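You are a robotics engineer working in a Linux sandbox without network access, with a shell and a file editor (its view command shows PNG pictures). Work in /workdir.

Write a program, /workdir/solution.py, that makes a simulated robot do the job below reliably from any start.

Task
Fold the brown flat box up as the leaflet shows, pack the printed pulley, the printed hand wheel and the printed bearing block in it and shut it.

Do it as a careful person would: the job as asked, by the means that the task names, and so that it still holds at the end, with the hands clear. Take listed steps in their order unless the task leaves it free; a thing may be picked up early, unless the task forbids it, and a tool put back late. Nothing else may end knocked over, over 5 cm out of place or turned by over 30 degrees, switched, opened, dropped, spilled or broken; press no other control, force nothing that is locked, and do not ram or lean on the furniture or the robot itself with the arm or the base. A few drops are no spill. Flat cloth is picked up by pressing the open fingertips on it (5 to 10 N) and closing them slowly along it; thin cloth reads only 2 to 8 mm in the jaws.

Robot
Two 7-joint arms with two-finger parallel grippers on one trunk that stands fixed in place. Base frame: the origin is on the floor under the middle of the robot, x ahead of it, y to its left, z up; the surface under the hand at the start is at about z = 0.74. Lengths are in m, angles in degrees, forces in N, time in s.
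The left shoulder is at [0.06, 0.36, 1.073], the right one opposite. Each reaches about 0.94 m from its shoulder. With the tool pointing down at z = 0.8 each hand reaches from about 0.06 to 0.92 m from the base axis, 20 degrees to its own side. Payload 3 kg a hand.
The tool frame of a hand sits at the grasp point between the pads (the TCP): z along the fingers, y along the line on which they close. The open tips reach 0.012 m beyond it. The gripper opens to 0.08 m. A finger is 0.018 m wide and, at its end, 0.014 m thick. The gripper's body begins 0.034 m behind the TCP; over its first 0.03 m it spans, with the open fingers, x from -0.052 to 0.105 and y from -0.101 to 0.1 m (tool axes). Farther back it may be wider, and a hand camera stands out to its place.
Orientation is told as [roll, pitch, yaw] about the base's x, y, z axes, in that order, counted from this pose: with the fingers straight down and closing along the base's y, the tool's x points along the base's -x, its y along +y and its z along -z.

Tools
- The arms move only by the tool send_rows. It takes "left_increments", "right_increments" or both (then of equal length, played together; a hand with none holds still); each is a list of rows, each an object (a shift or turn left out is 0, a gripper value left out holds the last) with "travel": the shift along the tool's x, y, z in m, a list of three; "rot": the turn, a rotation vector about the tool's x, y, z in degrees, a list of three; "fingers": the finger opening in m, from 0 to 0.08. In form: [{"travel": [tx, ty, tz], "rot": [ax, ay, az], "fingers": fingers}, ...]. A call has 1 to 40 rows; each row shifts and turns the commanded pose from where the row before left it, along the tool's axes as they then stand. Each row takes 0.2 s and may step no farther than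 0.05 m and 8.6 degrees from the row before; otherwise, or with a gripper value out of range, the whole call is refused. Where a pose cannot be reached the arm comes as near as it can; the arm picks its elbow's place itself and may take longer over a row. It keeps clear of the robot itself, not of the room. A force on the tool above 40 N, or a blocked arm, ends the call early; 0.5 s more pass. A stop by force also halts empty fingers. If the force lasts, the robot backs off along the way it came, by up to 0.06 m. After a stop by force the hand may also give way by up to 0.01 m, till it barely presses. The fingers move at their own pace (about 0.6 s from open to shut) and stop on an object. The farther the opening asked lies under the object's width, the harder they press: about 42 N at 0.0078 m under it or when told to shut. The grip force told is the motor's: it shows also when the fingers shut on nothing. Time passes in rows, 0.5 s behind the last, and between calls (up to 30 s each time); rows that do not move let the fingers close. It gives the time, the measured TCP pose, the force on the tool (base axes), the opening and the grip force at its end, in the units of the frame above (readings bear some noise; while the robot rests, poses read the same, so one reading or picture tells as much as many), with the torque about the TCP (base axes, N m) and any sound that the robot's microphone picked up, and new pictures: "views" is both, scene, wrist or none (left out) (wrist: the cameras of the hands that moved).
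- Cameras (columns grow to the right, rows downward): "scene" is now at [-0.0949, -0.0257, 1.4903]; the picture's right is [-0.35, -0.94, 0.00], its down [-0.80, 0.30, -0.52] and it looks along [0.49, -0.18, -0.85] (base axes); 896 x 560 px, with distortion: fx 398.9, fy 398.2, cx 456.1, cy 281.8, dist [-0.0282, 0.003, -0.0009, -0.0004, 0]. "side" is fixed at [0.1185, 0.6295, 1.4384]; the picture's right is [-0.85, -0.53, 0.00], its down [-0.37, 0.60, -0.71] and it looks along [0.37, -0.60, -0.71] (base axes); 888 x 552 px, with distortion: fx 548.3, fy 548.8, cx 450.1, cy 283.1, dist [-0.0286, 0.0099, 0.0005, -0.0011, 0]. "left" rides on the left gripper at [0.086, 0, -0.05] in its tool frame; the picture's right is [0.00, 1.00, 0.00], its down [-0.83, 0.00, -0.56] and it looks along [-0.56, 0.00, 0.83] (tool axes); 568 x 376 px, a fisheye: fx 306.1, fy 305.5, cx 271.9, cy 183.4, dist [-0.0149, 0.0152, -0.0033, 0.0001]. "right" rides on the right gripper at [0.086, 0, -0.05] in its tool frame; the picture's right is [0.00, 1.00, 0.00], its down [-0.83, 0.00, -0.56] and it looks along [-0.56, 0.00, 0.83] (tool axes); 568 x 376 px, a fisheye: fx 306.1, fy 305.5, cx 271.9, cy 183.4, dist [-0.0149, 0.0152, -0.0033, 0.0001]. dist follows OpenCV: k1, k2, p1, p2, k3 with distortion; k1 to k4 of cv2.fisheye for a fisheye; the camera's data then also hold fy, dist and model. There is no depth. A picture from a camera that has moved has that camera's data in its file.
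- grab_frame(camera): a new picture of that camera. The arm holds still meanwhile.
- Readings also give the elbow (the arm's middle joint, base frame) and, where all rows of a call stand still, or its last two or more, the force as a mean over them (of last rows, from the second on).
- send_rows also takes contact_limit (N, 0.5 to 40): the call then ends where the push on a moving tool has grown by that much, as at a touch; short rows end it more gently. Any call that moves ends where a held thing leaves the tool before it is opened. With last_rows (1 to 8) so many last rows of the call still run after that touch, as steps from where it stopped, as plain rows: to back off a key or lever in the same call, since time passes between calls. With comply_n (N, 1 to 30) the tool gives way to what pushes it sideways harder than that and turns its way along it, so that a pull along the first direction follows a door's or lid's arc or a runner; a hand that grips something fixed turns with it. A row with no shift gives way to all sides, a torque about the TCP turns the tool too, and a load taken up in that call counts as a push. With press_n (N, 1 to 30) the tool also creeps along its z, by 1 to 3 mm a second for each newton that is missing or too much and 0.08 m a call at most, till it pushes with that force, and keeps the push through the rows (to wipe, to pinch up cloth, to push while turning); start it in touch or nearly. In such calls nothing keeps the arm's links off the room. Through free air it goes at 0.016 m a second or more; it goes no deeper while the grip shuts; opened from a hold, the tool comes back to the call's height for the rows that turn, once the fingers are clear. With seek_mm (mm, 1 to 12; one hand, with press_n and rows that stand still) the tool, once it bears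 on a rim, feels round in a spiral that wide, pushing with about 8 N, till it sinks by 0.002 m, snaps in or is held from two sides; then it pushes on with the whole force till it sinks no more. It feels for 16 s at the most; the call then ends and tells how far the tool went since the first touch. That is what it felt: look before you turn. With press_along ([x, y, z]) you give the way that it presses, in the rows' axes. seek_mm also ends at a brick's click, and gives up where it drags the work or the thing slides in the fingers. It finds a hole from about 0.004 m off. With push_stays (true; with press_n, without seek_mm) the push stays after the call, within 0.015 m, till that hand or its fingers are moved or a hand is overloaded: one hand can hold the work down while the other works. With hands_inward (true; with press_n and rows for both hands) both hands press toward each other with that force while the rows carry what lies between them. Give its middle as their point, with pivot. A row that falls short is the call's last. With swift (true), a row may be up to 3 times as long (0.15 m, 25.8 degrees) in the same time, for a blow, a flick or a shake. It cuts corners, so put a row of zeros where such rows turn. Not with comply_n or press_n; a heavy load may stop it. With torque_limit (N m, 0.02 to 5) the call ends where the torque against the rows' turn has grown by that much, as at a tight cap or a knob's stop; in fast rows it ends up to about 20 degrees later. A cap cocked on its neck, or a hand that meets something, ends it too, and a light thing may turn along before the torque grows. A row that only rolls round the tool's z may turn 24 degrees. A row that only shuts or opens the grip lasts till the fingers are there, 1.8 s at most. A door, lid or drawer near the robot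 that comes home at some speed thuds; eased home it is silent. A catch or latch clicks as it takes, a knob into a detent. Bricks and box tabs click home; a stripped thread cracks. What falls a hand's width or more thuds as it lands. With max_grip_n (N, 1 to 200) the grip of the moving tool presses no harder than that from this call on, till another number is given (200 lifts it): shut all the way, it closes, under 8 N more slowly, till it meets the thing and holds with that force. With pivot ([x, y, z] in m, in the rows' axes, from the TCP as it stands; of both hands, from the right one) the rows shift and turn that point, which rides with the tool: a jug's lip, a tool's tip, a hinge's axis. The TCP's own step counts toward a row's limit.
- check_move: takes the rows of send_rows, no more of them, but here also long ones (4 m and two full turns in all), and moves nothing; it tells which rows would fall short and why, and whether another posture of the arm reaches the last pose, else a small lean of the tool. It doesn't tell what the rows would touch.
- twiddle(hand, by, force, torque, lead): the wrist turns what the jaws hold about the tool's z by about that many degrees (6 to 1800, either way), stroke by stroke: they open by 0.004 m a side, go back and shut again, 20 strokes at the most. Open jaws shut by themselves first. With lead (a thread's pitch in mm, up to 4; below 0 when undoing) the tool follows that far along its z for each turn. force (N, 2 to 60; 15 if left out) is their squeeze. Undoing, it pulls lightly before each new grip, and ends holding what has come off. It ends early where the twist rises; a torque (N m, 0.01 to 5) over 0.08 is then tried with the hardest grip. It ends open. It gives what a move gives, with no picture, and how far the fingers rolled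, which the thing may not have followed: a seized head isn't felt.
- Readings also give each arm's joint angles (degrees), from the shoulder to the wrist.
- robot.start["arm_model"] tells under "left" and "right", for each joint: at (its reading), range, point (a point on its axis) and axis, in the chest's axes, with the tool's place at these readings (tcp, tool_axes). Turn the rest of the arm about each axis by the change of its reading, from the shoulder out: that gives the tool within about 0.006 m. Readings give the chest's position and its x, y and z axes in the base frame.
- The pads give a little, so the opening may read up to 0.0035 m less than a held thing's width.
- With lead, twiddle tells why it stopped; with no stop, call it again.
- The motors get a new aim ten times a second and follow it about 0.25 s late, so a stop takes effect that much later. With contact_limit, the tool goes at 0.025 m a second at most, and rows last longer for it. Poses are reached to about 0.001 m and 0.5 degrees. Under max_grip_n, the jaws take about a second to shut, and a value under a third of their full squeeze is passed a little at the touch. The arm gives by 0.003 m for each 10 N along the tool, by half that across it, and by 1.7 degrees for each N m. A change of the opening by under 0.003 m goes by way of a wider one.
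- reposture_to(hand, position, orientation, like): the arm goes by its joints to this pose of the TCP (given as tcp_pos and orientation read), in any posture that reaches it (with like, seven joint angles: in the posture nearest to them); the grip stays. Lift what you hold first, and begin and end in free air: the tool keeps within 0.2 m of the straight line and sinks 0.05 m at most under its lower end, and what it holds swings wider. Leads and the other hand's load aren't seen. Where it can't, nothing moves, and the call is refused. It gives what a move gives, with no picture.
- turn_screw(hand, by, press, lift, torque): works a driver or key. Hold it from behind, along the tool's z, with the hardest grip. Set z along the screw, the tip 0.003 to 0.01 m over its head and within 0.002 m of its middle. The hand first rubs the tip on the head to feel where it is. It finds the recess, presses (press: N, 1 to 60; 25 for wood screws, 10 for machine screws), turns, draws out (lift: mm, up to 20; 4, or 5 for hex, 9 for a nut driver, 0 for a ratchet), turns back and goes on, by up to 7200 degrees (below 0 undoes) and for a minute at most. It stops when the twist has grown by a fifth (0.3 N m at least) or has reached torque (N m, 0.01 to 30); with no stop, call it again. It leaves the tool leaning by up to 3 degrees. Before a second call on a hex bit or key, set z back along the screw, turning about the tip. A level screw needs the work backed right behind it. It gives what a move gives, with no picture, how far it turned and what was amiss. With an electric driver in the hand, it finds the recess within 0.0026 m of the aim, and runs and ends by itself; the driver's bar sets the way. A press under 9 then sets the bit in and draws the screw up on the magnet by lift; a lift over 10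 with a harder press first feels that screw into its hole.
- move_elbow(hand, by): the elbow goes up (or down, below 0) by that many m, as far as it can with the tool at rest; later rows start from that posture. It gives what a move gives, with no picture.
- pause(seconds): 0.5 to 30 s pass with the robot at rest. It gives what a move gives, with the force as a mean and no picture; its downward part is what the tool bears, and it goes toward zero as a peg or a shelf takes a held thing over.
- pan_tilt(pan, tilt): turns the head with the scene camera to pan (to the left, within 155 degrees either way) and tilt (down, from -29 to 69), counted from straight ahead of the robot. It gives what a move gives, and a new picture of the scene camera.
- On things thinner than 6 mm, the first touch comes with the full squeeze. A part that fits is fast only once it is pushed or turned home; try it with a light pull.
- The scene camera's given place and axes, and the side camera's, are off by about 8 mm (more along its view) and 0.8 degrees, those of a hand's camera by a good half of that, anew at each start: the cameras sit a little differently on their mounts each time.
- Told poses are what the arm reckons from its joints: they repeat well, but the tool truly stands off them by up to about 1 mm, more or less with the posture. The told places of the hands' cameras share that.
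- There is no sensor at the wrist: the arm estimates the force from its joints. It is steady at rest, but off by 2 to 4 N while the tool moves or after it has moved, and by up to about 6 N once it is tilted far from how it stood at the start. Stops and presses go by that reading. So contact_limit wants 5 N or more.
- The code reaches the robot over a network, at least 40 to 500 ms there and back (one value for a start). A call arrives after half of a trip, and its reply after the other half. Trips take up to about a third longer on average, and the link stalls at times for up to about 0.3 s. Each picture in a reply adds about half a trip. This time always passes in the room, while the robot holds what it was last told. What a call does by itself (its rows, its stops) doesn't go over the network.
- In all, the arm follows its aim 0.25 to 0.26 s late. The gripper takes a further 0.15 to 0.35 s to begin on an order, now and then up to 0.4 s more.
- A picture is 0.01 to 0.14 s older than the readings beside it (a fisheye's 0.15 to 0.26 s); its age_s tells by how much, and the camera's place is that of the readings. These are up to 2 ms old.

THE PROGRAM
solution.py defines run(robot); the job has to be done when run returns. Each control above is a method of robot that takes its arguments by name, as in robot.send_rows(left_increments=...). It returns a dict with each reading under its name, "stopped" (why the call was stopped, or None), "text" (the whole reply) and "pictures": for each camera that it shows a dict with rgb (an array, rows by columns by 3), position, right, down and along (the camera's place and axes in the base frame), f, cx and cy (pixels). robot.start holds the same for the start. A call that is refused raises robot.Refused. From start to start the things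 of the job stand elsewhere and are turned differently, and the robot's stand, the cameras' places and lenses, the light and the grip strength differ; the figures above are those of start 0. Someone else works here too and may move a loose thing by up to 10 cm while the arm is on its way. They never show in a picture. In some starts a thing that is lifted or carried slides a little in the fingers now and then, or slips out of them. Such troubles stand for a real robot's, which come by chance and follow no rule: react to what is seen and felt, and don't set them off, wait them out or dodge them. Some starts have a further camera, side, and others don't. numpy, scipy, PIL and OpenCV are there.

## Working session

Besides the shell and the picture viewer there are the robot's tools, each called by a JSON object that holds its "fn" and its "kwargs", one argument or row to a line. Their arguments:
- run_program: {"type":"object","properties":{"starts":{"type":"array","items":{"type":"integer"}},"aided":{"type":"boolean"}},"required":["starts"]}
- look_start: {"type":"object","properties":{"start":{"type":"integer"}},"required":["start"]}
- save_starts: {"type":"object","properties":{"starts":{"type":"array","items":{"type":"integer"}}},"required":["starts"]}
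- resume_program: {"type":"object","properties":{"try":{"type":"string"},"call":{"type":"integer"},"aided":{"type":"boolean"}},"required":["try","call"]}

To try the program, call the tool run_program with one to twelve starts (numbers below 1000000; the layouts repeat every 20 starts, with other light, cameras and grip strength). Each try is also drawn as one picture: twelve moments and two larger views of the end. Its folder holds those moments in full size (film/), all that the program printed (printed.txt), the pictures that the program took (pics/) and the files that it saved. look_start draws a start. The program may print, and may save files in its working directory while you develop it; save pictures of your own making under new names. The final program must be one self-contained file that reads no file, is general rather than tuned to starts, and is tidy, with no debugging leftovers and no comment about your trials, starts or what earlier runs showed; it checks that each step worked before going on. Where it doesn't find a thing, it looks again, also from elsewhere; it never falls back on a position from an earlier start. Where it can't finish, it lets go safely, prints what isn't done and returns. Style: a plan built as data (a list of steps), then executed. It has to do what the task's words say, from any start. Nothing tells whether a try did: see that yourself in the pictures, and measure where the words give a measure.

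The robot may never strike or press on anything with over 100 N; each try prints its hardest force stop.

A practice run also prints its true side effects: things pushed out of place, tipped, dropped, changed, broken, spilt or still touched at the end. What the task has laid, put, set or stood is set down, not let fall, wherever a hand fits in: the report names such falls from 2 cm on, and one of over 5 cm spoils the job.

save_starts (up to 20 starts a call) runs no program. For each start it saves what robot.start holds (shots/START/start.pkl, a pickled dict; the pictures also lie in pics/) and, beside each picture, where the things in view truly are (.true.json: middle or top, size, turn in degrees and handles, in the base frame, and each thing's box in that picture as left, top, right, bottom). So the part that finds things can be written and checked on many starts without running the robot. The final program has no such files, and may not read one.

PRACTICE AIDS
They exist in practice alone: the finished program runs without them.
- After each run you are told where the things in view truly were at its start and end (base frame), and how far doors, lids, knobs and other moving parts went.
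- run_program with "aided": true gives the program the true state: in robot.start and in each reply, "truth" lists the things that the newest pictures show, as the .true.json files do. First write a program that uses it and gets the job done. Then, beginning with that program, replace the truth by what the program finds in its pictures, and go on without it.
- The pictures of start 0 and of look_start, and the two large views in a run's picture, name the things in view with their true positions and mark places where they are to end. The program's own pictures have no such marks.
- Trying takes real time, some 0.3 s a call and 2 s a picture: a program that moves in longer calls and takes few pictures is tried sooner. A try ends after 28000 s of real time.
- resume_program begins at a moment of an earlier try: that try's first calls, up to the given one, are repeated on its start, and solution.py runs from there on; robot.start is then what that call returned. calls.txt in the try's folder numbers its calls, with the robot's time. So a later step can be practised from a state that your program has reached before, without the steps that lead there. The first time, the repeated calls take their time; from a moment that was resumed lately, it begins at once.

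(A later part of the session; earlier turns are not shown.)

```bash
cd /workdir; ls; ls dev; cat dev/core.py
```

```text
__pycache__
dev
pics
runs
shots
solution.py
start0
build.sh
cam.py
clr.py
core.py
dbg.py
e1.py
e2.py
e3.py
e4.py
e5.py
e6.py
fake.py
kin.py
lib0.py
lib1.py
m0.png
m1.png
montage.py
show.sh
steps.py
t_fake.py
t_fake2.py
import numpy as np
import cv2
from scipy.spatial.transform import Rotation

HANDS = ('left', 'right')
TOOL_DOWN = np.diag([-1.0, 1.0, -1.0])
TIP_AHEAD = 0.012           # finger ends beyond the TCP
FINGER_Y = 0.0135           # pad to the outer face of a finger's end
FINGER_X = 0.009            # half a finger's width
TABLE_Z = 0.74


class Trouble(Exception):
    """A step did not come out as it should."""


def sind(a):
    return np.sin(np.radians(a))


def cosd(a):
    return np.cos(np.radians(a))


def turn2(a):
    return np.array([[cosd(a), -sind(a)], [sind(a), cosd(a)]])


def wrap(a):
    return (a + 180.0) % 360.0 - 180.0


# ---------------------------------------------------------------- poses
# A pose is [x, y, z, yaw, lean_x, lean_y, jaws]: the middle of the finger ends, the turn about the
# vertical, the way the wrist leans (degrees) and the opening.

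def pose(x, y, z, yaw, lean=(0, 0), jaws=0.0):
    return np.array([x, y, z, yaw, lean[0], lean[1], jaws], float)


def axes_of(p):
    lean = Rotation.from_rotvec(np.radians([-p[5], p[4], 0.0]))
    return (lean * Rotation.from_euler('z', p[3], degrees=True)).as_matrix() @ TOOL_DOWN


def corner_drop(p):
    """How far the lowest corner of the fingers lies under their middle."""
    R = axes_of(p)
    return FINGER_X * abs(R[2, 0]) + (FINGER_Y + p[6] / 2) * abs(R[2, 1])


def raised(p, dz):
    return p + np.array([0, 0, dz, 0, 0, 0, 0])


def changed(p, **parts):
    q = np.array(p, float)
    for name, value in parts.items():
        q[dict(x=0, y=1, z=2, yaw=3, lean=slice(4, 6), jaws=6)[name]] = value
    return q


class Frame:
    """A place and a turn on the table."""

    def __init__(self, x, y, yaw):
        self.xy, self.yaw = np.array([x, y], float), float(yaw)

    def point(self, xy):
        return self.xy + np.asarray(xy, float) @ turn2(self.yaw).T

    def local(self, xy):
        return (np.asarray(xy, float) - self.xy) @ turn2(self.yaw)

    def out(self, p):
        return np.r_[self.point(p[:2]), p[2] + TABLE_Z, p[3] + self.yaw, turn2(self.yaw) @ p[4:6], p[6]]

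    def into(self, p):
        return np.r_[self.local(p[:2]), p[2] - TABLE_Z, p[3] - self.yaw, p[4:6] @ turn2(self.yaw), p[6]]


class Arms:
    """Moves both hands along lists of poses and keeps track of what they were told."""

    def __init__(self, robot):
        self.robot, self.last = robot, robot.start
        self.aim = {hand: pose(0, 0, 0, 0, jaws=self.last[hand + '_gripper_width']) for hand in HANDS}
        for hand in HANDS:
            self.aim[hand][3] = {'left': -75, 'right': 90}[hand]
            self.settle(hand)

    def measured(self, hand):
        Q = Rotation.from_euler('xyz', self.last[hand + '_orientation'], degrees=True).as_matrix()
        up = Q[:, 2]
        slant = np.hypot(up[0], up[1])
        lean = up[:2] / max(slant, 1e-9) * np.degrees(np.arctan2(slant, up[2]))
        Z = Rotation.from_rotvec(np.radians([lean[1], -lean[0], 0.0])).as_matrix() @ Q
        yaw = self.aim[hand][3] + wrap(np.degrees(np.arctan2(Z[1, 0], Z[0, 0])) - self.aim[hand][3])
        return np.r_[np.array(self.last[hand + '_tcp_pos']) - TIP_AHEAD * up, yaw, lean, self.width(hand)]

    def width(self, hand):
        return self.last[hand + '_gripper_width']

    def force(self, hand):
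        return np.array(self.last[hand + '_ft_force'])

    def settle(self, hand):
        """Takes the measured pose as the commanded one."""
        self.aim[hand] = changed(self.measured(hand), jaws=self.aim[hand][6])

    def rows(self, hand, poses, step, turn):
        rows, now = [], self.aim[hand]
        for goal in poses:
            count = 1
            while True:
                way = [now + (goal - now) * k / count for k in range(count + 1)]
                axes = [axes_of(p) for p in way]
                tcps = [p[:3] - TIP_AHEAD * R[:, 2] for p, R in zip(way, axes)]
                shifts = [R.T @ (b - a) for R, a, b in zip(axes, tcps, tcps[1:])]
                turns = [Rotation.from_matrix(A.T @ B).as_rotvec(degrees=True) for A, B in zip(axes, axes[1:])]
                over = max(np.linalg.norm(shifts, axis=1).max() / step, np.linalg.norm(turns, axis=1).max() / turn,
                           abs(goal[3] - now[3]) / count / turn)
                if over <= 1.001:
                    break
                count = max(count + 1, int(count * over))
            for shift, rot in zip(shifts, turns):
                rows.append({'travel': shift.tolist(), 'rot': rot.tolist(), 'fingers': float(np.clip(goal[6], 0, 0.08))})
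            now = goal
        self.aim[hand] = np.array(now, float)
        return rows

    def move(self, ways, step=0.04, turn=8.0, **options):
        """Plays {hand: [poses]}; tells why it stopped, or None."""
        rows = {hand: self.rows(hand, poses, step, turn) for hand, poses in ways.items()}
        count = max(map(len, rows.values()))
        for first in range(0, count, 40):
            part = {hand + '_increments': (r + [{}] * (count - len(r)))[first:first + 40] for hand, r in rows.items()}
            self.last = self.robot.send_rows(**part, **options)
            if self.last['stopped']:
                for hand in rows if 'contact_limit' in options and '40 N' not in self.last['stopped'] else HANDS:
                    self.settle(hand)
                break
        return self.last['stopped']

    def reposture(self, hand, goal, like):
        """Goes to a pose by the joints, in the posture nearest to the given one."""
        R = axes_of(goal)
        angles = Rotation.from_matrix(R @ TOOL_DOWN).as_euler('xyz', degrees=True)
        self.last = self.robot.reposture_to(hand=hand, position=(goal[:3] - TIP_AHEAD * R[:, 2]).tolist(),
                                            orientation=angles.tolist(), like=list(like))
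        self.aim[hand] = changed(goal, jaws=self.aim[hand][6])
        self.settle(hand)

    def joints(self, hand):
        return np.array(self.last[hand + '_joint angles'])

    def pause(self, seconds):
        self.last = self.robot.pause(seconds=seconds)
```

```bash
cd /workdir; cat dev/steps.py
```

```text
# ---------------------------------------------------------------- the box (its own frame)
DRY = False
CARD = 0.003
SIDE_X, SIDE_L, SIDE_Y = 0.0866, 0.0514, 0.0883
EAR_L = 0.058
END_Y = 0.0916
WING_X, WING_L = 0.082, 0.043
FLAP_Y, FLAP_L = 0.3157, 0.0423
GIVE = 0.00028              # m of give for each N
CLEAR = 0.13                # finger ends at this height pass over the folded tray
REST = {'left': pose(0.55, 0.5, 0.96, -90), 'right': pose(0.55, -0.3, 0.96, 90)}
POSTURE = {'left': [-16, 1, 0, 133, 0, 46, -106], 'right': [7, -1, 0, 136, 0, 45, -83]}
AWAY = {'left': 1, 'right': -1}
OTHER = {'left': 'right', 'right': 'left'}


def lift_way(length, top, bite):
    """(outward, up) from a crease for a finger's lower edge that lifts a flat panel by friction on its rim."""
    way = []
    for a in np.linspace(0, top, 7)[1:]:
        r = length - np.interp(a, [0, 20, 50], [bite, bite + 0.0005, 0.002])
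        way.append((r * cosd(a) + CARD / 2 * sind(a), r * sind(a) - CARD / 2 * cosd(a)))
    return way


def sweep_way(length, start, top, reach):
    """The same for a finger that pushes a panel which stands at an angle further over."""
    way = []
    for a in np.linspace(start, top, int((top - start) / 10) + 2):
        if a < 90:
            way.append((length * cosd(a) + CARD / 2 * sind(a) - 0.0015, np.clip(length * sind(a) - 0.007, 0.003, reach)))
        else:
            way.append((reach * cosd(a) + CARD / 2 * sind(a), CARD / 2 + reach * sind(a) - CARD / 2 * cosd(a)))
    return way


class Job:
    def __init__(self, robot):
        self.robot, self.arms = robot, Arms(robot)
        self.box = None

    # ---- moves in the box's frame
    def at(self, hand):
        return self.box.into(self.arms.aim[hand])

    def go(self, step=0.04, turn=8.0, options=None, tag='', **ways):
        ways = {hand: [self.box.out(p) for p in poses] for hand, poses in ways.items()}
        stopped = self.arms.move(ways, step, turn, **(options or {}))
        for _ in range(3):
            if stopped and 'left the tool' in stopped:
                report(self.arms, self.box, ways, 'SLID')
                stopped = self.arms.move({hand: poses[-1:] for hand, poses in ways.items()}, step, turn, **(options or {}))
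        if tag or stopped:
            report(self.arms, self.box, ways, tag)
        if 'out of reach' in self.arms.last['text'] or (stopped and ('contact_limit' not in (options or {}) or '40 N' in stopped)):
            raise Trouble('a move was cut short')
        return stopped

    def over(self, hand, goal, height=CLEAR):
        """The way up, across and down to just above a pose."""
        now = self.at(hand)
        top = max(height, goal[2])
        return [changed(now, z=max(now[2], top)), changed(goal, z=top), goal]

    def easy_yaw(self, hand, yaw):
        """Of a yaw and its opposite, the one nearer to the middle of the wrist's range, as the arm stands."""
        middle = self.at(hand)[3] - AWAY[hand] * (self.arms.joints(hand)[6] + 45)
        return middle + (yaw - middle + 90) % 180 - 90

    def rest_pose(self, hand):
        return self.box.into(REST[hand])

    def rest(self, *hands):
        """Takes the hands up and out of the way, and the arms back to their usual posture."""
        self.go(**{h: [changed(self.at(h), z=max(CLEAR, self.at(h)[2])), self.rest_pose(h)] for h in hands}, tag='rest')
        for h in hands:
            if np.abs(self.arms.joints(h) - POSTURE[h]).max() > 12:
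                self.arms.reposture(h, REST[h], POSTURE[h])

    def pin(self, hand, spot, newtons=30):
        """Presses the card on the table with the finger ends, and keeps on pressing."""
        self.arms.settle(hand)
        self.go(**{hand: [changed(spot, z=CARD + corner_drop(spot) + 0.002)]}, step=0.02)
        z = CARD + 0.5 * corner_drop(spot) - GIVE * newtons * 0.8
        for _ in range(3):
            self.go(**{hand: [changed(spot, z=z)]}, step=0.004, tag='pin')
            lack = GIVE * newtons - (self.arms.measured(hand)[2] - self.arms.aim[hand][2])
            if abs(lack) < 0.0005:
                return
            z -= lack
        if not DRY: raise Trouble('the card could not be held down')

    def unpin(self, hand):
        return changed(self.at(hand), z=0.03)

    def push(self, hand, outward):
        """With what force a hand bears inward, from how far it is held back."""
        behind = self.box.into(self.arms.measured(hand)) - self.at(hand)
        return behind[:2] @ outward / GIVE

    def feel_table(self, hand, spot):
        """The table's height as this arm reckons it, from a light touch on the flat card."""
        self.go(**{hand: [changed(spot, z=CARD + 0.003)]}, step=0.015)
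        self.arms.settle(hand)
        for depth in (0.0015, 0.003, 0.0045):
            self.go(**{hand: [changed(spot, z=CARD - depth)]}, step=0.0015, tag='feel')
            top = self.box.into(self.arms.measured(hand))[2]
            if top - (CARD - depth) > 0.0012 or DRY:
                return top - CARD
        raise Trouble('no card under the fingers')

    def lift_panel(self, hand, crease, outward, length, top, yaw, force=12):
        """Lifts a flat panel with the outer face of the shut fingers."""
        crease, outward = np.array(crease), np.array(outward, float)

        def finger(u, z):
            return pose(*(crease + outward * (u + FINGER_Y)), z, yaw)

        floor = self.feel_table(hand, finger(length - 0.022, 0)) + 0.0007
        if DRY: floor = 0.0007
        self.go(**{hand: [finger(length - 0.022, 0.008)]})
        for attempt in range(4):
            self.go(**{hand: [finger(length + 0.004, 0.008), finger(length + 0.004, floor + 0.0015)]}, step=0.015)
            self.arms.settle(hand)
            self.go(**{hand: [finger(length + 0.004, floor)]}, step=0.001, tag='low')
            shift = 0.001
            for _ in range(4):
                self.go(**{hand: [finger(length + shift - GIVE * force, floor)]}, step=0.0012, tag='bite')
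                lack = force - self.push(hand, outward)
                if abs(lack) < 2:
                    break
                shift -= GIVE * lack
            self.go(**{hand: [finger(u + shift, z + floor) for u, z in lift_way(length, top, GIVE * force)]}, step=0.003, tag='lift')
            held = self.push(hand, outward) > 3
            self.go(**{hand: [finger(length + 0.008, 0.03)]}, step=0.015, tag='off')
            if held or DRY:
                return
        raise Trouble('a panel could not be lifted')

    def sweep_panel(self, hand, crease, outward, length, start, top, reach, yaw, lean=(0, 0), hold=6, face=FINGER_Y):
        """Pushes a lifted panel over and holds it there until the crease has set."""
        crease, outward = np.array(crease), np.array(outward, float)

        def finger(u, z):
            p = pose(*(crease + outward * (u + face)), z, yaw, np.array(lean) * np.interp(u, [0.01, 0.035], [1, 0]))
            return raised(p, corner_drop(p))

        way = sweep_way(length, start, top, reach)
        self.go(**{hand: [finger(length + 0.008, 0.05), finger(length + 0.006, way[0][1])]}, step=0.02)
        self.arms.settle(hand)
        self.go(**{hand: [finger(u, z) for u, z in way]}, step=0.008, tag='sweep')
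        self.arms.pause(hold)
        back = [finger(u, z) for u, z in way[::-1] if u < 0.015]
        self.go(**{hand: back + [finger(0.025, 0.06), finger(0.025, CLEAR)]}, step=0.015, tag='back')

    def fold_side(self, sx, hand):
        holder, s = OTHER[hand], AWAY[hand]
        hold = pose(-sx * 0.025, -s * 0.045, 0.03, 0, (-sx * 12, -s * 18))
        start = pose(sx * (SIDE_X + SIDE_L + 0.02), s * 0.018, 0.06, -s * 90)
        self.go(**{holder: self.over(holder, hold), hand: self.over(hand, changed(start, y=s * 0.04, z=0.1))}, tag='over')
        self.pin(holder, hold)
        self.go(**{hand: [start]})
        self.lift_panel(hand, (sx * SIDE_X, s * 0.018), (sx, 0), SIDE_L, 36, -s * 90)
        self.sweep_panel(hand, (sx * SIDE_X, s * 0.066), (sx, 0), SIDE_L, 10, 150, 0.041, -s * 90, (0, s * 11))
        self.rest(holder, hand)

    def shift_box(self, goal, hand, angle):
        """Takes the box by its near side and slides it to a new place."""
        r = 0.027
        grip = pose(-SIDE_X - r * cosd(angle), 0.04, CARD / 2 + r * sind(angle), -AWAY[hand] * 90, (angle - 90, 0), 0.035)
        above = grip + np.array([-0.06 * cosd(angle), 0, 0.06, 0, 0, 0, 0])
        self.go(**{hand: self.over(hand, above)}, tag='over')
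        self.arms.settle(hand)
        self.go(**{hand: [grip]}, step=0.02, tag='down')
        self.go(**{hand: [changed(grip, jaws=0)]}, tag='grip')
        self.box = goal
        self.go(**{hand: [changed(grip, jaws=0)]}, step=0.012, turn=3, tag='slide')
        self.go(**{hand: [grip]}, tag='open')
        self.go(**{hand: [above, changed(above, z=CLEAR)]}, tag='up')

    def fold_ear(self, hand, sx, side_angle=81, top=152):
        """Takes an ear in the jaws and turns it about its crease."""
        s, r, h = AWAY[hand], 0.045, 0.030
        up = np.array([sx * cosd(side_angle), 0, sind(side_angle)])
        out = np.array([sx * sind(side_angle), 0, -cosd(side_angle)])
        root = np.array([sx * SIDE_X, s * SIDE_Y, CARD / 2]) + h * up
        sense = sx * s
        self.go(**{hand: self.over(hand, pose(root[0], root[1], 0.1, self.easy_yaw(hand, -s * 90) if 0 else self.at(hand)[3], jaws=0.03), 0.1)})
        first = self.easy_yaw(hand, 90 + sense * top / 2) - sense * top / 2

        def grip(a, jaws, lift=0.0):
            p = root + r * (np.array([0, s * cosd(a), 0]) - out * sind(a)) + lift * up
            return pose(*p, first + sense * a, (sx * (90 - side_angle), 0), jaws)

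        self.go(**{hand: self.over(hand, grip(0, 0.03, 0.05), 0.09)})
        self.arms.settle(hand)
        snap(self.robot, hand)
        self.go(**{hand: [grip(0, 0.03)]}, step=0.02)
        self.go(**{hand: [grip(0, 0.001)]}, tag='grip')
        for a0, a1 in ((0, 16), (16, 48), (48, 96), (96, 136), (136, top)):
            self.go(**{hand: [grip(a, 0.001) for a in np.linspace(a0, a1, int(np.ceil((a1 - a0) / 8)) + 1)[1:]]}, turn=8.2, tag='ear%d' % a1)
            log('   torque', np.round(self.arms.last[hand + '_ft_torque'], 2))
        self.arms.pause(5)
        self.go(**{hand: [grip(a, 0.001) for a in np.linspace(top, 92, 9)[1:]]}, tag='back')
        self.go(**{hand: [grip(92, 0.025)]}, tag='open')
        self.go(**{hand: [grip(92, 0.025, 0.055)]}, step=0.02, tag='up')

    def fold_ears(self, hand):
        holder, s = OTHER[hand], AWAY[hand]
        hold = pose(0, 0.21 if s < 0 else -0.17, 0.03, s * 90, jaws=0.07)
        self.go(**{holder: self.over(holder, hold)})
        self.pin(holder, hold, 24)
        for sx in (-1, 1):
            self.fold_ear(hand, sx)
        self.rest(holder, hand)

    def peek(self, hand, x=0.0, y=0.0, z=0.2, yaw=None):
        yaw = -AWAY[hand] * 90 if yaw is None else yaw
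        p = pose(x, y, z, yaw, jaws=0.08)
        p[:2] -= axes_of(p)[:2, 0] * -0.07
        self.go(**{hand: self.over(hand, p)})
        snap(self.robot, hand, tag='peek')
        report(self.arms, self.box, [hand], 'peek')

    def bite(self, hand, finger, length, outward, force):
        """Brings the fingers down beside a flat panel and against its rim; tells where rim and table were found."""
        floor = self.feel_table(hand, finger(length - 0.022, 0)) + 0.0007
        if DRY: floor = 0.0007
        self.go(**{hand: [finger(length - 0.022, 0.008), finger(length + 0.004, 0.008), finger(length + 0.004, floor + 0.0015)]}, step=0.015)
        self.arms.settle(hand)
        self.go(**{hand: [finger(length + 0.004, floor)]}, step=0.001, tag='low')
        shift = 0.001
        for _ in range(4):
            self.go(**{hand: [finger(length + shift - GIVE * force, floor)]}, step=0.0012, tag='bite')
            lack = force - self.push(hand, outward)
            if abs(lack) < 2:
                break
            shift -= GIVE * lack
        return shift, floor

    def fold_front(self):
        hold = pose(-0.035, 0.048, 0.03, -90, (12, 8))
        chain = 0.107
        self.go(left=self.over('left', hold), right=self.over('right', pose(0, -0.19, 0.06, 0)), tag='over')
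        self.pin('left', hold, 28)

        def roller(y, z, lean=0, jaws=0.0):
            """The hand with the lower edge of its inner pad at y, z."""
            return pose(0, y - jaws / 2 * cosd(lean), z - jaws / 2 * sind(lean), 0, (0, -lean), jaws)

        def finger(u, z, lean=0, jaws=0.0):
            """The same with that finger's foremost lower edge so far out from the crease and so high."""
            return roller(-END_Y - u - FINGER_Y * cosd(lean), z - FINGER_Y * sind(lean), lean, jaws)

        shift, floor = self.bite('right', finger, chain, np.array([0, -1]), 7)
        self.go(right=[finger(u + shift, z + floor) for u, z in lift_way(chain, 30, GIVE * 7)], step=0.003, tag='lift')
        self.arms.pause(3)
        self.go(right=[finger(u + shift, z + floor) for u, z in lift_way(chain, 30, GIVE * 7)[::-1][1:-1]] + [finger(chain + 0.004, 0.01), finger(chain + 0.004, floor + 0.0015)], step=0.01, tag='off')
        self.arms.settle('right')
        self.go(right=[finger(chain + 0.004, floor), finger(chain + shift - 0.002, floor)], step=0.0015, tag='bite2')

        def spiral(a):
            r = np.interp(a, [0, 20, 45, 60, 100], [0.105, 0.101, 0.095, 0.092, 0.089]) + shift
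            return finger(r * cosd(a), floor + r * sind(a), np.interp(a, [30, 90], [0, 25]), 0.024 * (a > 65))

        for group in ((5, 10, 15, 20, 25, 30, 40, 50), (60, 70), (80, 90, 100)):
            self.go(right=[spiral(a) for a in group], step=0.005, tag='raise%d' % group[-1])
        self.roll_front(hold, roller)

    def roll_front(self, hold, roller):
        for y, z in ((-0.077, 0.074), (-0.0705, 0.067), (-0.078, 0.062), (-0.076, 0.055), (-0.0745, 0.049)):
            self.go(right=[roller(y, z, 25, 0.024)], step=0.004, tag='roll')
        self.go(left=[changed(hold, z=0.02), changed(hold, y=0.062, z=0.07), changed(hold, y=0.1, z=CLEAR)], step=0.015, tag='unpin')
        self.rest('left')
        self.wipe_front(roller)

    def wipe_front(self, roller):
        for y, z, lean, jaws in ((-0.0625, 0.047, 25, 0.036), (-0.060, 0.038, 12, 0.036), (-0.0586, 0.026, 0, 0.036), (-0.0646, 0.017, 0, 0.03), (-0.0726, 0.012, 0, 0.022), (-0.089, 0.012, 0, 0)):
            self.go(right=[roller(y, z, lean, jaws)], step=0.004, tag='wipe')
        self.arms.pause(1); report(self.arms, self.box, ['right'])
        self.go(right=[roller(-0.089, 0.006)], step=0.002, tag='press')
        snap(self.robot, 'right')
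        self.go(right=[roller(-0.06, 0.014, 0, 0.06)], tag='open')
        self.go(right=[roller(-0.06, 0.1, 0, 0.06)], step=0.02, tag='up')

    def pack(self, name, spot):
        part = T.things[name]
        xy, yaw = self.box.local(part['centre'][:2]), part['yaw'] - self.box.yaw
        yaw = wrap(2 * yaw) / 2 if 'block' in name else 0
        grip = pose(*xy, 0.009, yaw, jaws=0.078)
        self.go(right=self.over('right', changed(grip, z=0.04), 0.1), tag='over')
        self.arms.settle('right')
        self.go(right=[grip], step=0.015)
        self.go(right=[changed(grip, jaws=0)], tag='grip')
        width = self.arms.width('right')
        down = pose(*spot, 0.0125, 0)
        self.go(right=self.over('right', changed(down, z=0.025), 0.08), step=0.03, tag='carry')
        self.go(right=[down], step=0.004, tag='set')
        self.go(right=[changed(down, jaws=width + 0.012)], tag='open')
        self.go(right=[changed(down, jaws=width + 0.012, z=0.09)], step=0.025, tag='up')

    def slide_tray(self, goal):
        grip = pose(0, -0.088, 0.025, 0, jaws=0.035)
        self.go(right=self.over('right', grip, 0.09), step=0.03)
        self.go(right=[changed(grip, jaws=0)], tag='grip')
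        self.box = goal
        self.go(right=[changed(grip, jaws=0)], step=0.015, turn=3, tag='slide')
        self.go(right=[grip], tag='open')
        self.go(right=[changed(grip, z=0.09)], tag='up')

    def fold_wing(self, sx, top):
        hold = pose(-sx * 0.03, 0.302, 0.03, 0, (-sx * 12, 18))
        start = pose(sx * (WING_X + WING_L + 0.02), 0.24, 0.06, 90)
        self.go(left=self.over('left', hold), right=self.over('right', changed(start, y=0.22, z=0.1)), tag='over')
        self.pin('left', hold)
        self.go(right=[start])
        self.lift_panel('right', (sx * WING_X, 0.24), (sx, 0), WING_L, 36, 90, 13)
        self.sweep_panel('right', (sx * WING_X, 0.205), (sx, 0), WING_L, 10, top, 0.034, 90, (0, -11))
        self.rest('left', 'right')

    def fold_flap(self, top):
        hold = pose(0, 0.21, 0.03, 90, (0, -6))
        start = pose(0, FLAP_Y + FLAP_L + 0.02, 0.06, 0)
        self.go(right=self.over('right', hold), left=self.over('left', start), tag='over')
        self.pin('right', hold)
        self.lift_panel('left', (0, FLAP_Y), (0, 1), FLAP_L, 36, 0, 13)
        self.go(left=[changed(start, y=start[1] + 0.02, z=0.1), changed(start, y=start[1] + 0.02, z=0.1, yaw=-90)])
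        self.sweep_panel('left', (0, FLAP_Y), (0, 1), FLAP_L, 10, top, 0.034, -90, (0, 20), face=FINGER_X)
        self.rest('left', 'right')
```

```bash
cd /workdir; cat dev/dbg.py; cat dev/build.sh; for e in e2 e3 e4 e6; do echo "--- $e"; cat dev/$e.py; done; cat dev/t_fake2.py; cat dev/show.sh
```

```text
# ---- development add-on
import pickle, json
LOG=open('log.txt','a'); JL=open('joints.jsonl','a'); TXT=open('text.txt','a')
def log(*a): print(*a,file=LOG,flush=True)
def f4(v): return '['+' '.join('%.1f'%(x*1000) for x in v)+']'
def f1(v): return '['+' '.join('%.0f'%x for x in v)+']'
SHORT={'right side':'Rs','left side':'Ls','right back ear':'Rbe','left back ear':'Lbe','right front ear':'Rfe','left front ear':'Lfe','front wall':'fw','wall top':'top','inner wall':'in','back wall':'bw','lid':'lid','lid flap':'flap','right lid wing':'Rw','left lid wing':'Lw'}
class Truth:
    def __init__(s): s.ang={}; s.things={}; s.shown={}; s.n=0; s.calls=globals().get('CALL0',0); s.job=None
    def take(s,r):
        for t in r.get('truth',[]):
            n=t['name']; s.things[n]=t
            if n.startswith('brown flat box ') and 'now' in t: s.ang[SHORT[n[15:]]]=t['now']
    def frame(s):
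        b=s.things['brown flat box']; c=np.array(b['centre'][:2]); yaw=b['yaw']
        return Frame(c[0],c[1],yaw)
    def news(s,fr):
        A=dict(s.ang)
        if 'brown flat box' in s.things:
            b=s.things['brown flat box']; A['box']='%s y%.0f t%s'%(f1(np.r_[fr.local(b['centre'][:2]),b['centre'][2]-.741]*1000),b['yaw']-fr.yaw,b['tilt'])
        out=[]
        for k,v in sorted(A.items()):
            o=s.shown.get(k,0.0)
            if (v!=o) if k=='box' else abs(v-o)>0.7: out.append('%s=%s'%(k,v if k=='box' else '%.0f'%v)); s.shown[k]=v
        return ' '.join(out)
T=Truth()
class Spy:
    """wraps the robot: counts calls, keeps truth"""
    def __init__(s,r): s._r=r; s.start=r.start; s.Refused=r.Refused; T.take(r.start)
    def __getattr__(s,k):
        f=getattr(s._r,k)
        def g(**kw):
            r=f(**kw); T.calls+=1; T.take(r); print('--',T.calls,k,[x for x in r if not x.startswith(('left_','right_'))],'\n'+r['text'],file=TXT,flush=True)
            print(json.dumps({k:v for k,v in r.items() if k.startswith(('left_','right_','clock'))}|{'call':T.calls,'ang':T.ang,'aim':{h:v.tolist() for h,v in T.job.arms.aim.items()} if T.job else None,'frame':[*T.job.box.xy,T.job.box.yaw] if T.job and T.job.box else None,'box':T.things.get('brown flat box')}),file=JL,flush=True)
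            return r
        return g
def report(arms,fr,hands,tag=''):
    known=('clock','left_','right_','chest','head','left joints','right joints','stops so far','the force on the tool changed by as much')
    extra=[l[:110] for l in arms.last['text'].split('\n') if l and not l.startswith(known)]
    s=''
    for h in hands:
        m=fr.into(arms.measured(h)); e=m-fr.into(arms.aim[h]); F=arms.force(h); F=np.r_[F[:2]@turn2(fr.yaw),F[2]]
        s+=' %s%s e%s F%s'%(h[0].upper(),f4(m[:3]),f4(e[:3]),f1(F))+(' w%.1f'%(m[6]*1000) if m[6]>0.001 else '')+(' rot%s'%f1(e[3:6]) if abs(e[3:6]).max()>1.5 else '')
    log('c%d t%.0f'%(T.calls,arms.last['clock']),tag+s,'STOP' if arms.last['stopped'] else '',*extra,'|',T.news(fr))
def snap(robot,*cams,tag=''):
    for cam in cams:
        try: r=robot.grab_frame(camera=cam)
        except robot.Refused: continue
        pic=r['pictures'][cam]
        if pic is None: continue
        cv2.imwrite('v%02d_%s_%s.png'%(T.n,cam,tag),pic['rgb'][...,::-1]); pickle.dump((pic,r.get('truth')),open('v%02d_%s_%s.pkl'%(T.n,cam,tag),'wb')); T.n+=1

def begin(robot):
    robot=Spy(robot); j=Job(robot); T.job=j
    if 'AIM0' in globals():
        j.arms.aim={h:np.array(v) for h,v in AIM0.items()}; j.box=Frame(*FRAME0)
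    return robot,j
#!/bin/bash
# build.sh eN [run call] : with run+call, embeds the aims of that moment and numbers calls from there
cd /workdir
python3 - "$2" "$3" > /tmp/head.py <<'P'
import sys,json,glob
if sys.argv[1]:
    print('CALL0=%s'%sys.argv[2])
    for l in open(glob.glob('runs/%s_*'%sys.argv[1])[0]+'/joints.jsonl'):
        j=json.loads(l)
        if j['call']==int(sys.argv[2]) and j.get('aim'): print('AIM0=%r\nFRAME0=%r'%(j['aim'],j['frame']))
P
cat /tmp/head.py dev/core.py dev/dbg.py dev/steps.py dev/$1.py > solution.py; python3 -m py_compile solution.py
--- e2

def run(robot):
    robot=Spy(robot); j=Job(robot); j.box=T.frame()
    j.go(left=[j.rest_pose('left')],right=[j.rest_pose('right')])
    snap(robot,'scene')
    j.box=T.frame()
    j.fold_side(-1,'right')
    snap(robot,'scene'); j.box=T.frame()
    j.shift_box(Frame(.46,.13,0),'left',T.ang['Ls'])
    j.go(left=[j.rest_pose('left')],right=[j.rest_pose('right')])
    snap(robot,'scene'); j.box=T.frame()
    j.fold_side(1,'left')
    snap(robot,'scene')
--- e3

def run(robot):
    robot=Spy(robot); j=Job(robot); snap(robot,'scene'); j.box=T.frame()
    j.fold_ears('right')
    snap(robot,'scene')
    j.fold_ears('left')
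    snap(robot,'scene','side')
--- e4

def run(robot):
    robot,j=begin(robot); snap(robot,'scene'); j.box=T.frame()
    j.peek('right',0,-0.06,0.2); j.rest('left','right')
    j.fold_front()
    j.peek('right',0,-0.06,0.15)
    j.rest('right')
    snap(robot,'side','scene')
--- e6

def run(robot):
    robot,j=begin(robot); snap(robot,'scene'); j.box=T.frame()
    j.peek('right',0.03,-0.28,0.12,0); j.peek('right',0.2,-0.25,0.12,0)
    for name,spot in (('printed pulley',(-0.04,0.026)),('printed hand wheel',(0.04,0.026)),('printed bearing block',(0,-0.028))):
        log(T.things[name]); j.pack(name,spot)
    j.peek('right',0,0.02,0.12,0)
    j.slide_tray(Frame(0.47,-0.08,0)); j.rest('right'); snap(robot,'scene'); j.box=T.frame()
    j.fold_wing(-1,138); snap(robot,'scene'); j.box=T.frame()
    j.fold_wing(1,138); snap(robot,'scene'); j.box=T.frame()
    j.fold_flap(168); snap(robot,'scene','side'); report(j.arms,j.box,[])
import sys,os; sys.path.insert(0,'/workdir/dev'); os.chdir('/tmp')
from fake import Fake,nominal
src=''.join(open('/workdir/dev/'+f).read() for f in('core.py','dbg.py','steps.py'))
exec(src); DRY=True
snap=lambda *a,**k:None
for sw in eval(sys.argv[1]):
  if sw is not None:
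    for h in HANDS: POSTURE[h]=nominal(h,REST[h],sw,axes_of)
    print('swivel',sw,POSTURE)
  for x,y in eval(os.environ.get("XY","((.37,.03),(.4,.12),(.37,.24),(.46,.13),(.5,.05),(.5,.22))")):
    f=Fake(2); f.things.pop('box leaflet',None); T=Truth(); r=Spy(f); j=Job(r); j.box=Frame(x,y,0)
    print('%.2f %.2f'%(x,y),end=' ')
    for c in sys.argv[2:]:
        for h in HANDS: j.arms.reposture(h,REST[h],POSTURE[h])
        f.reset(); exec(c); print(f.summary(),end='|')
    print()
#!/bin/bash
# show.sh [run] : log + montage of v*.png of the newest (or given) run
R=${1:-$(ls -d runs/* | sort | tail -1)}
cut -c1-230 $R/log.txt; tail -5 $R/printed.txt | cut -c1-300
```

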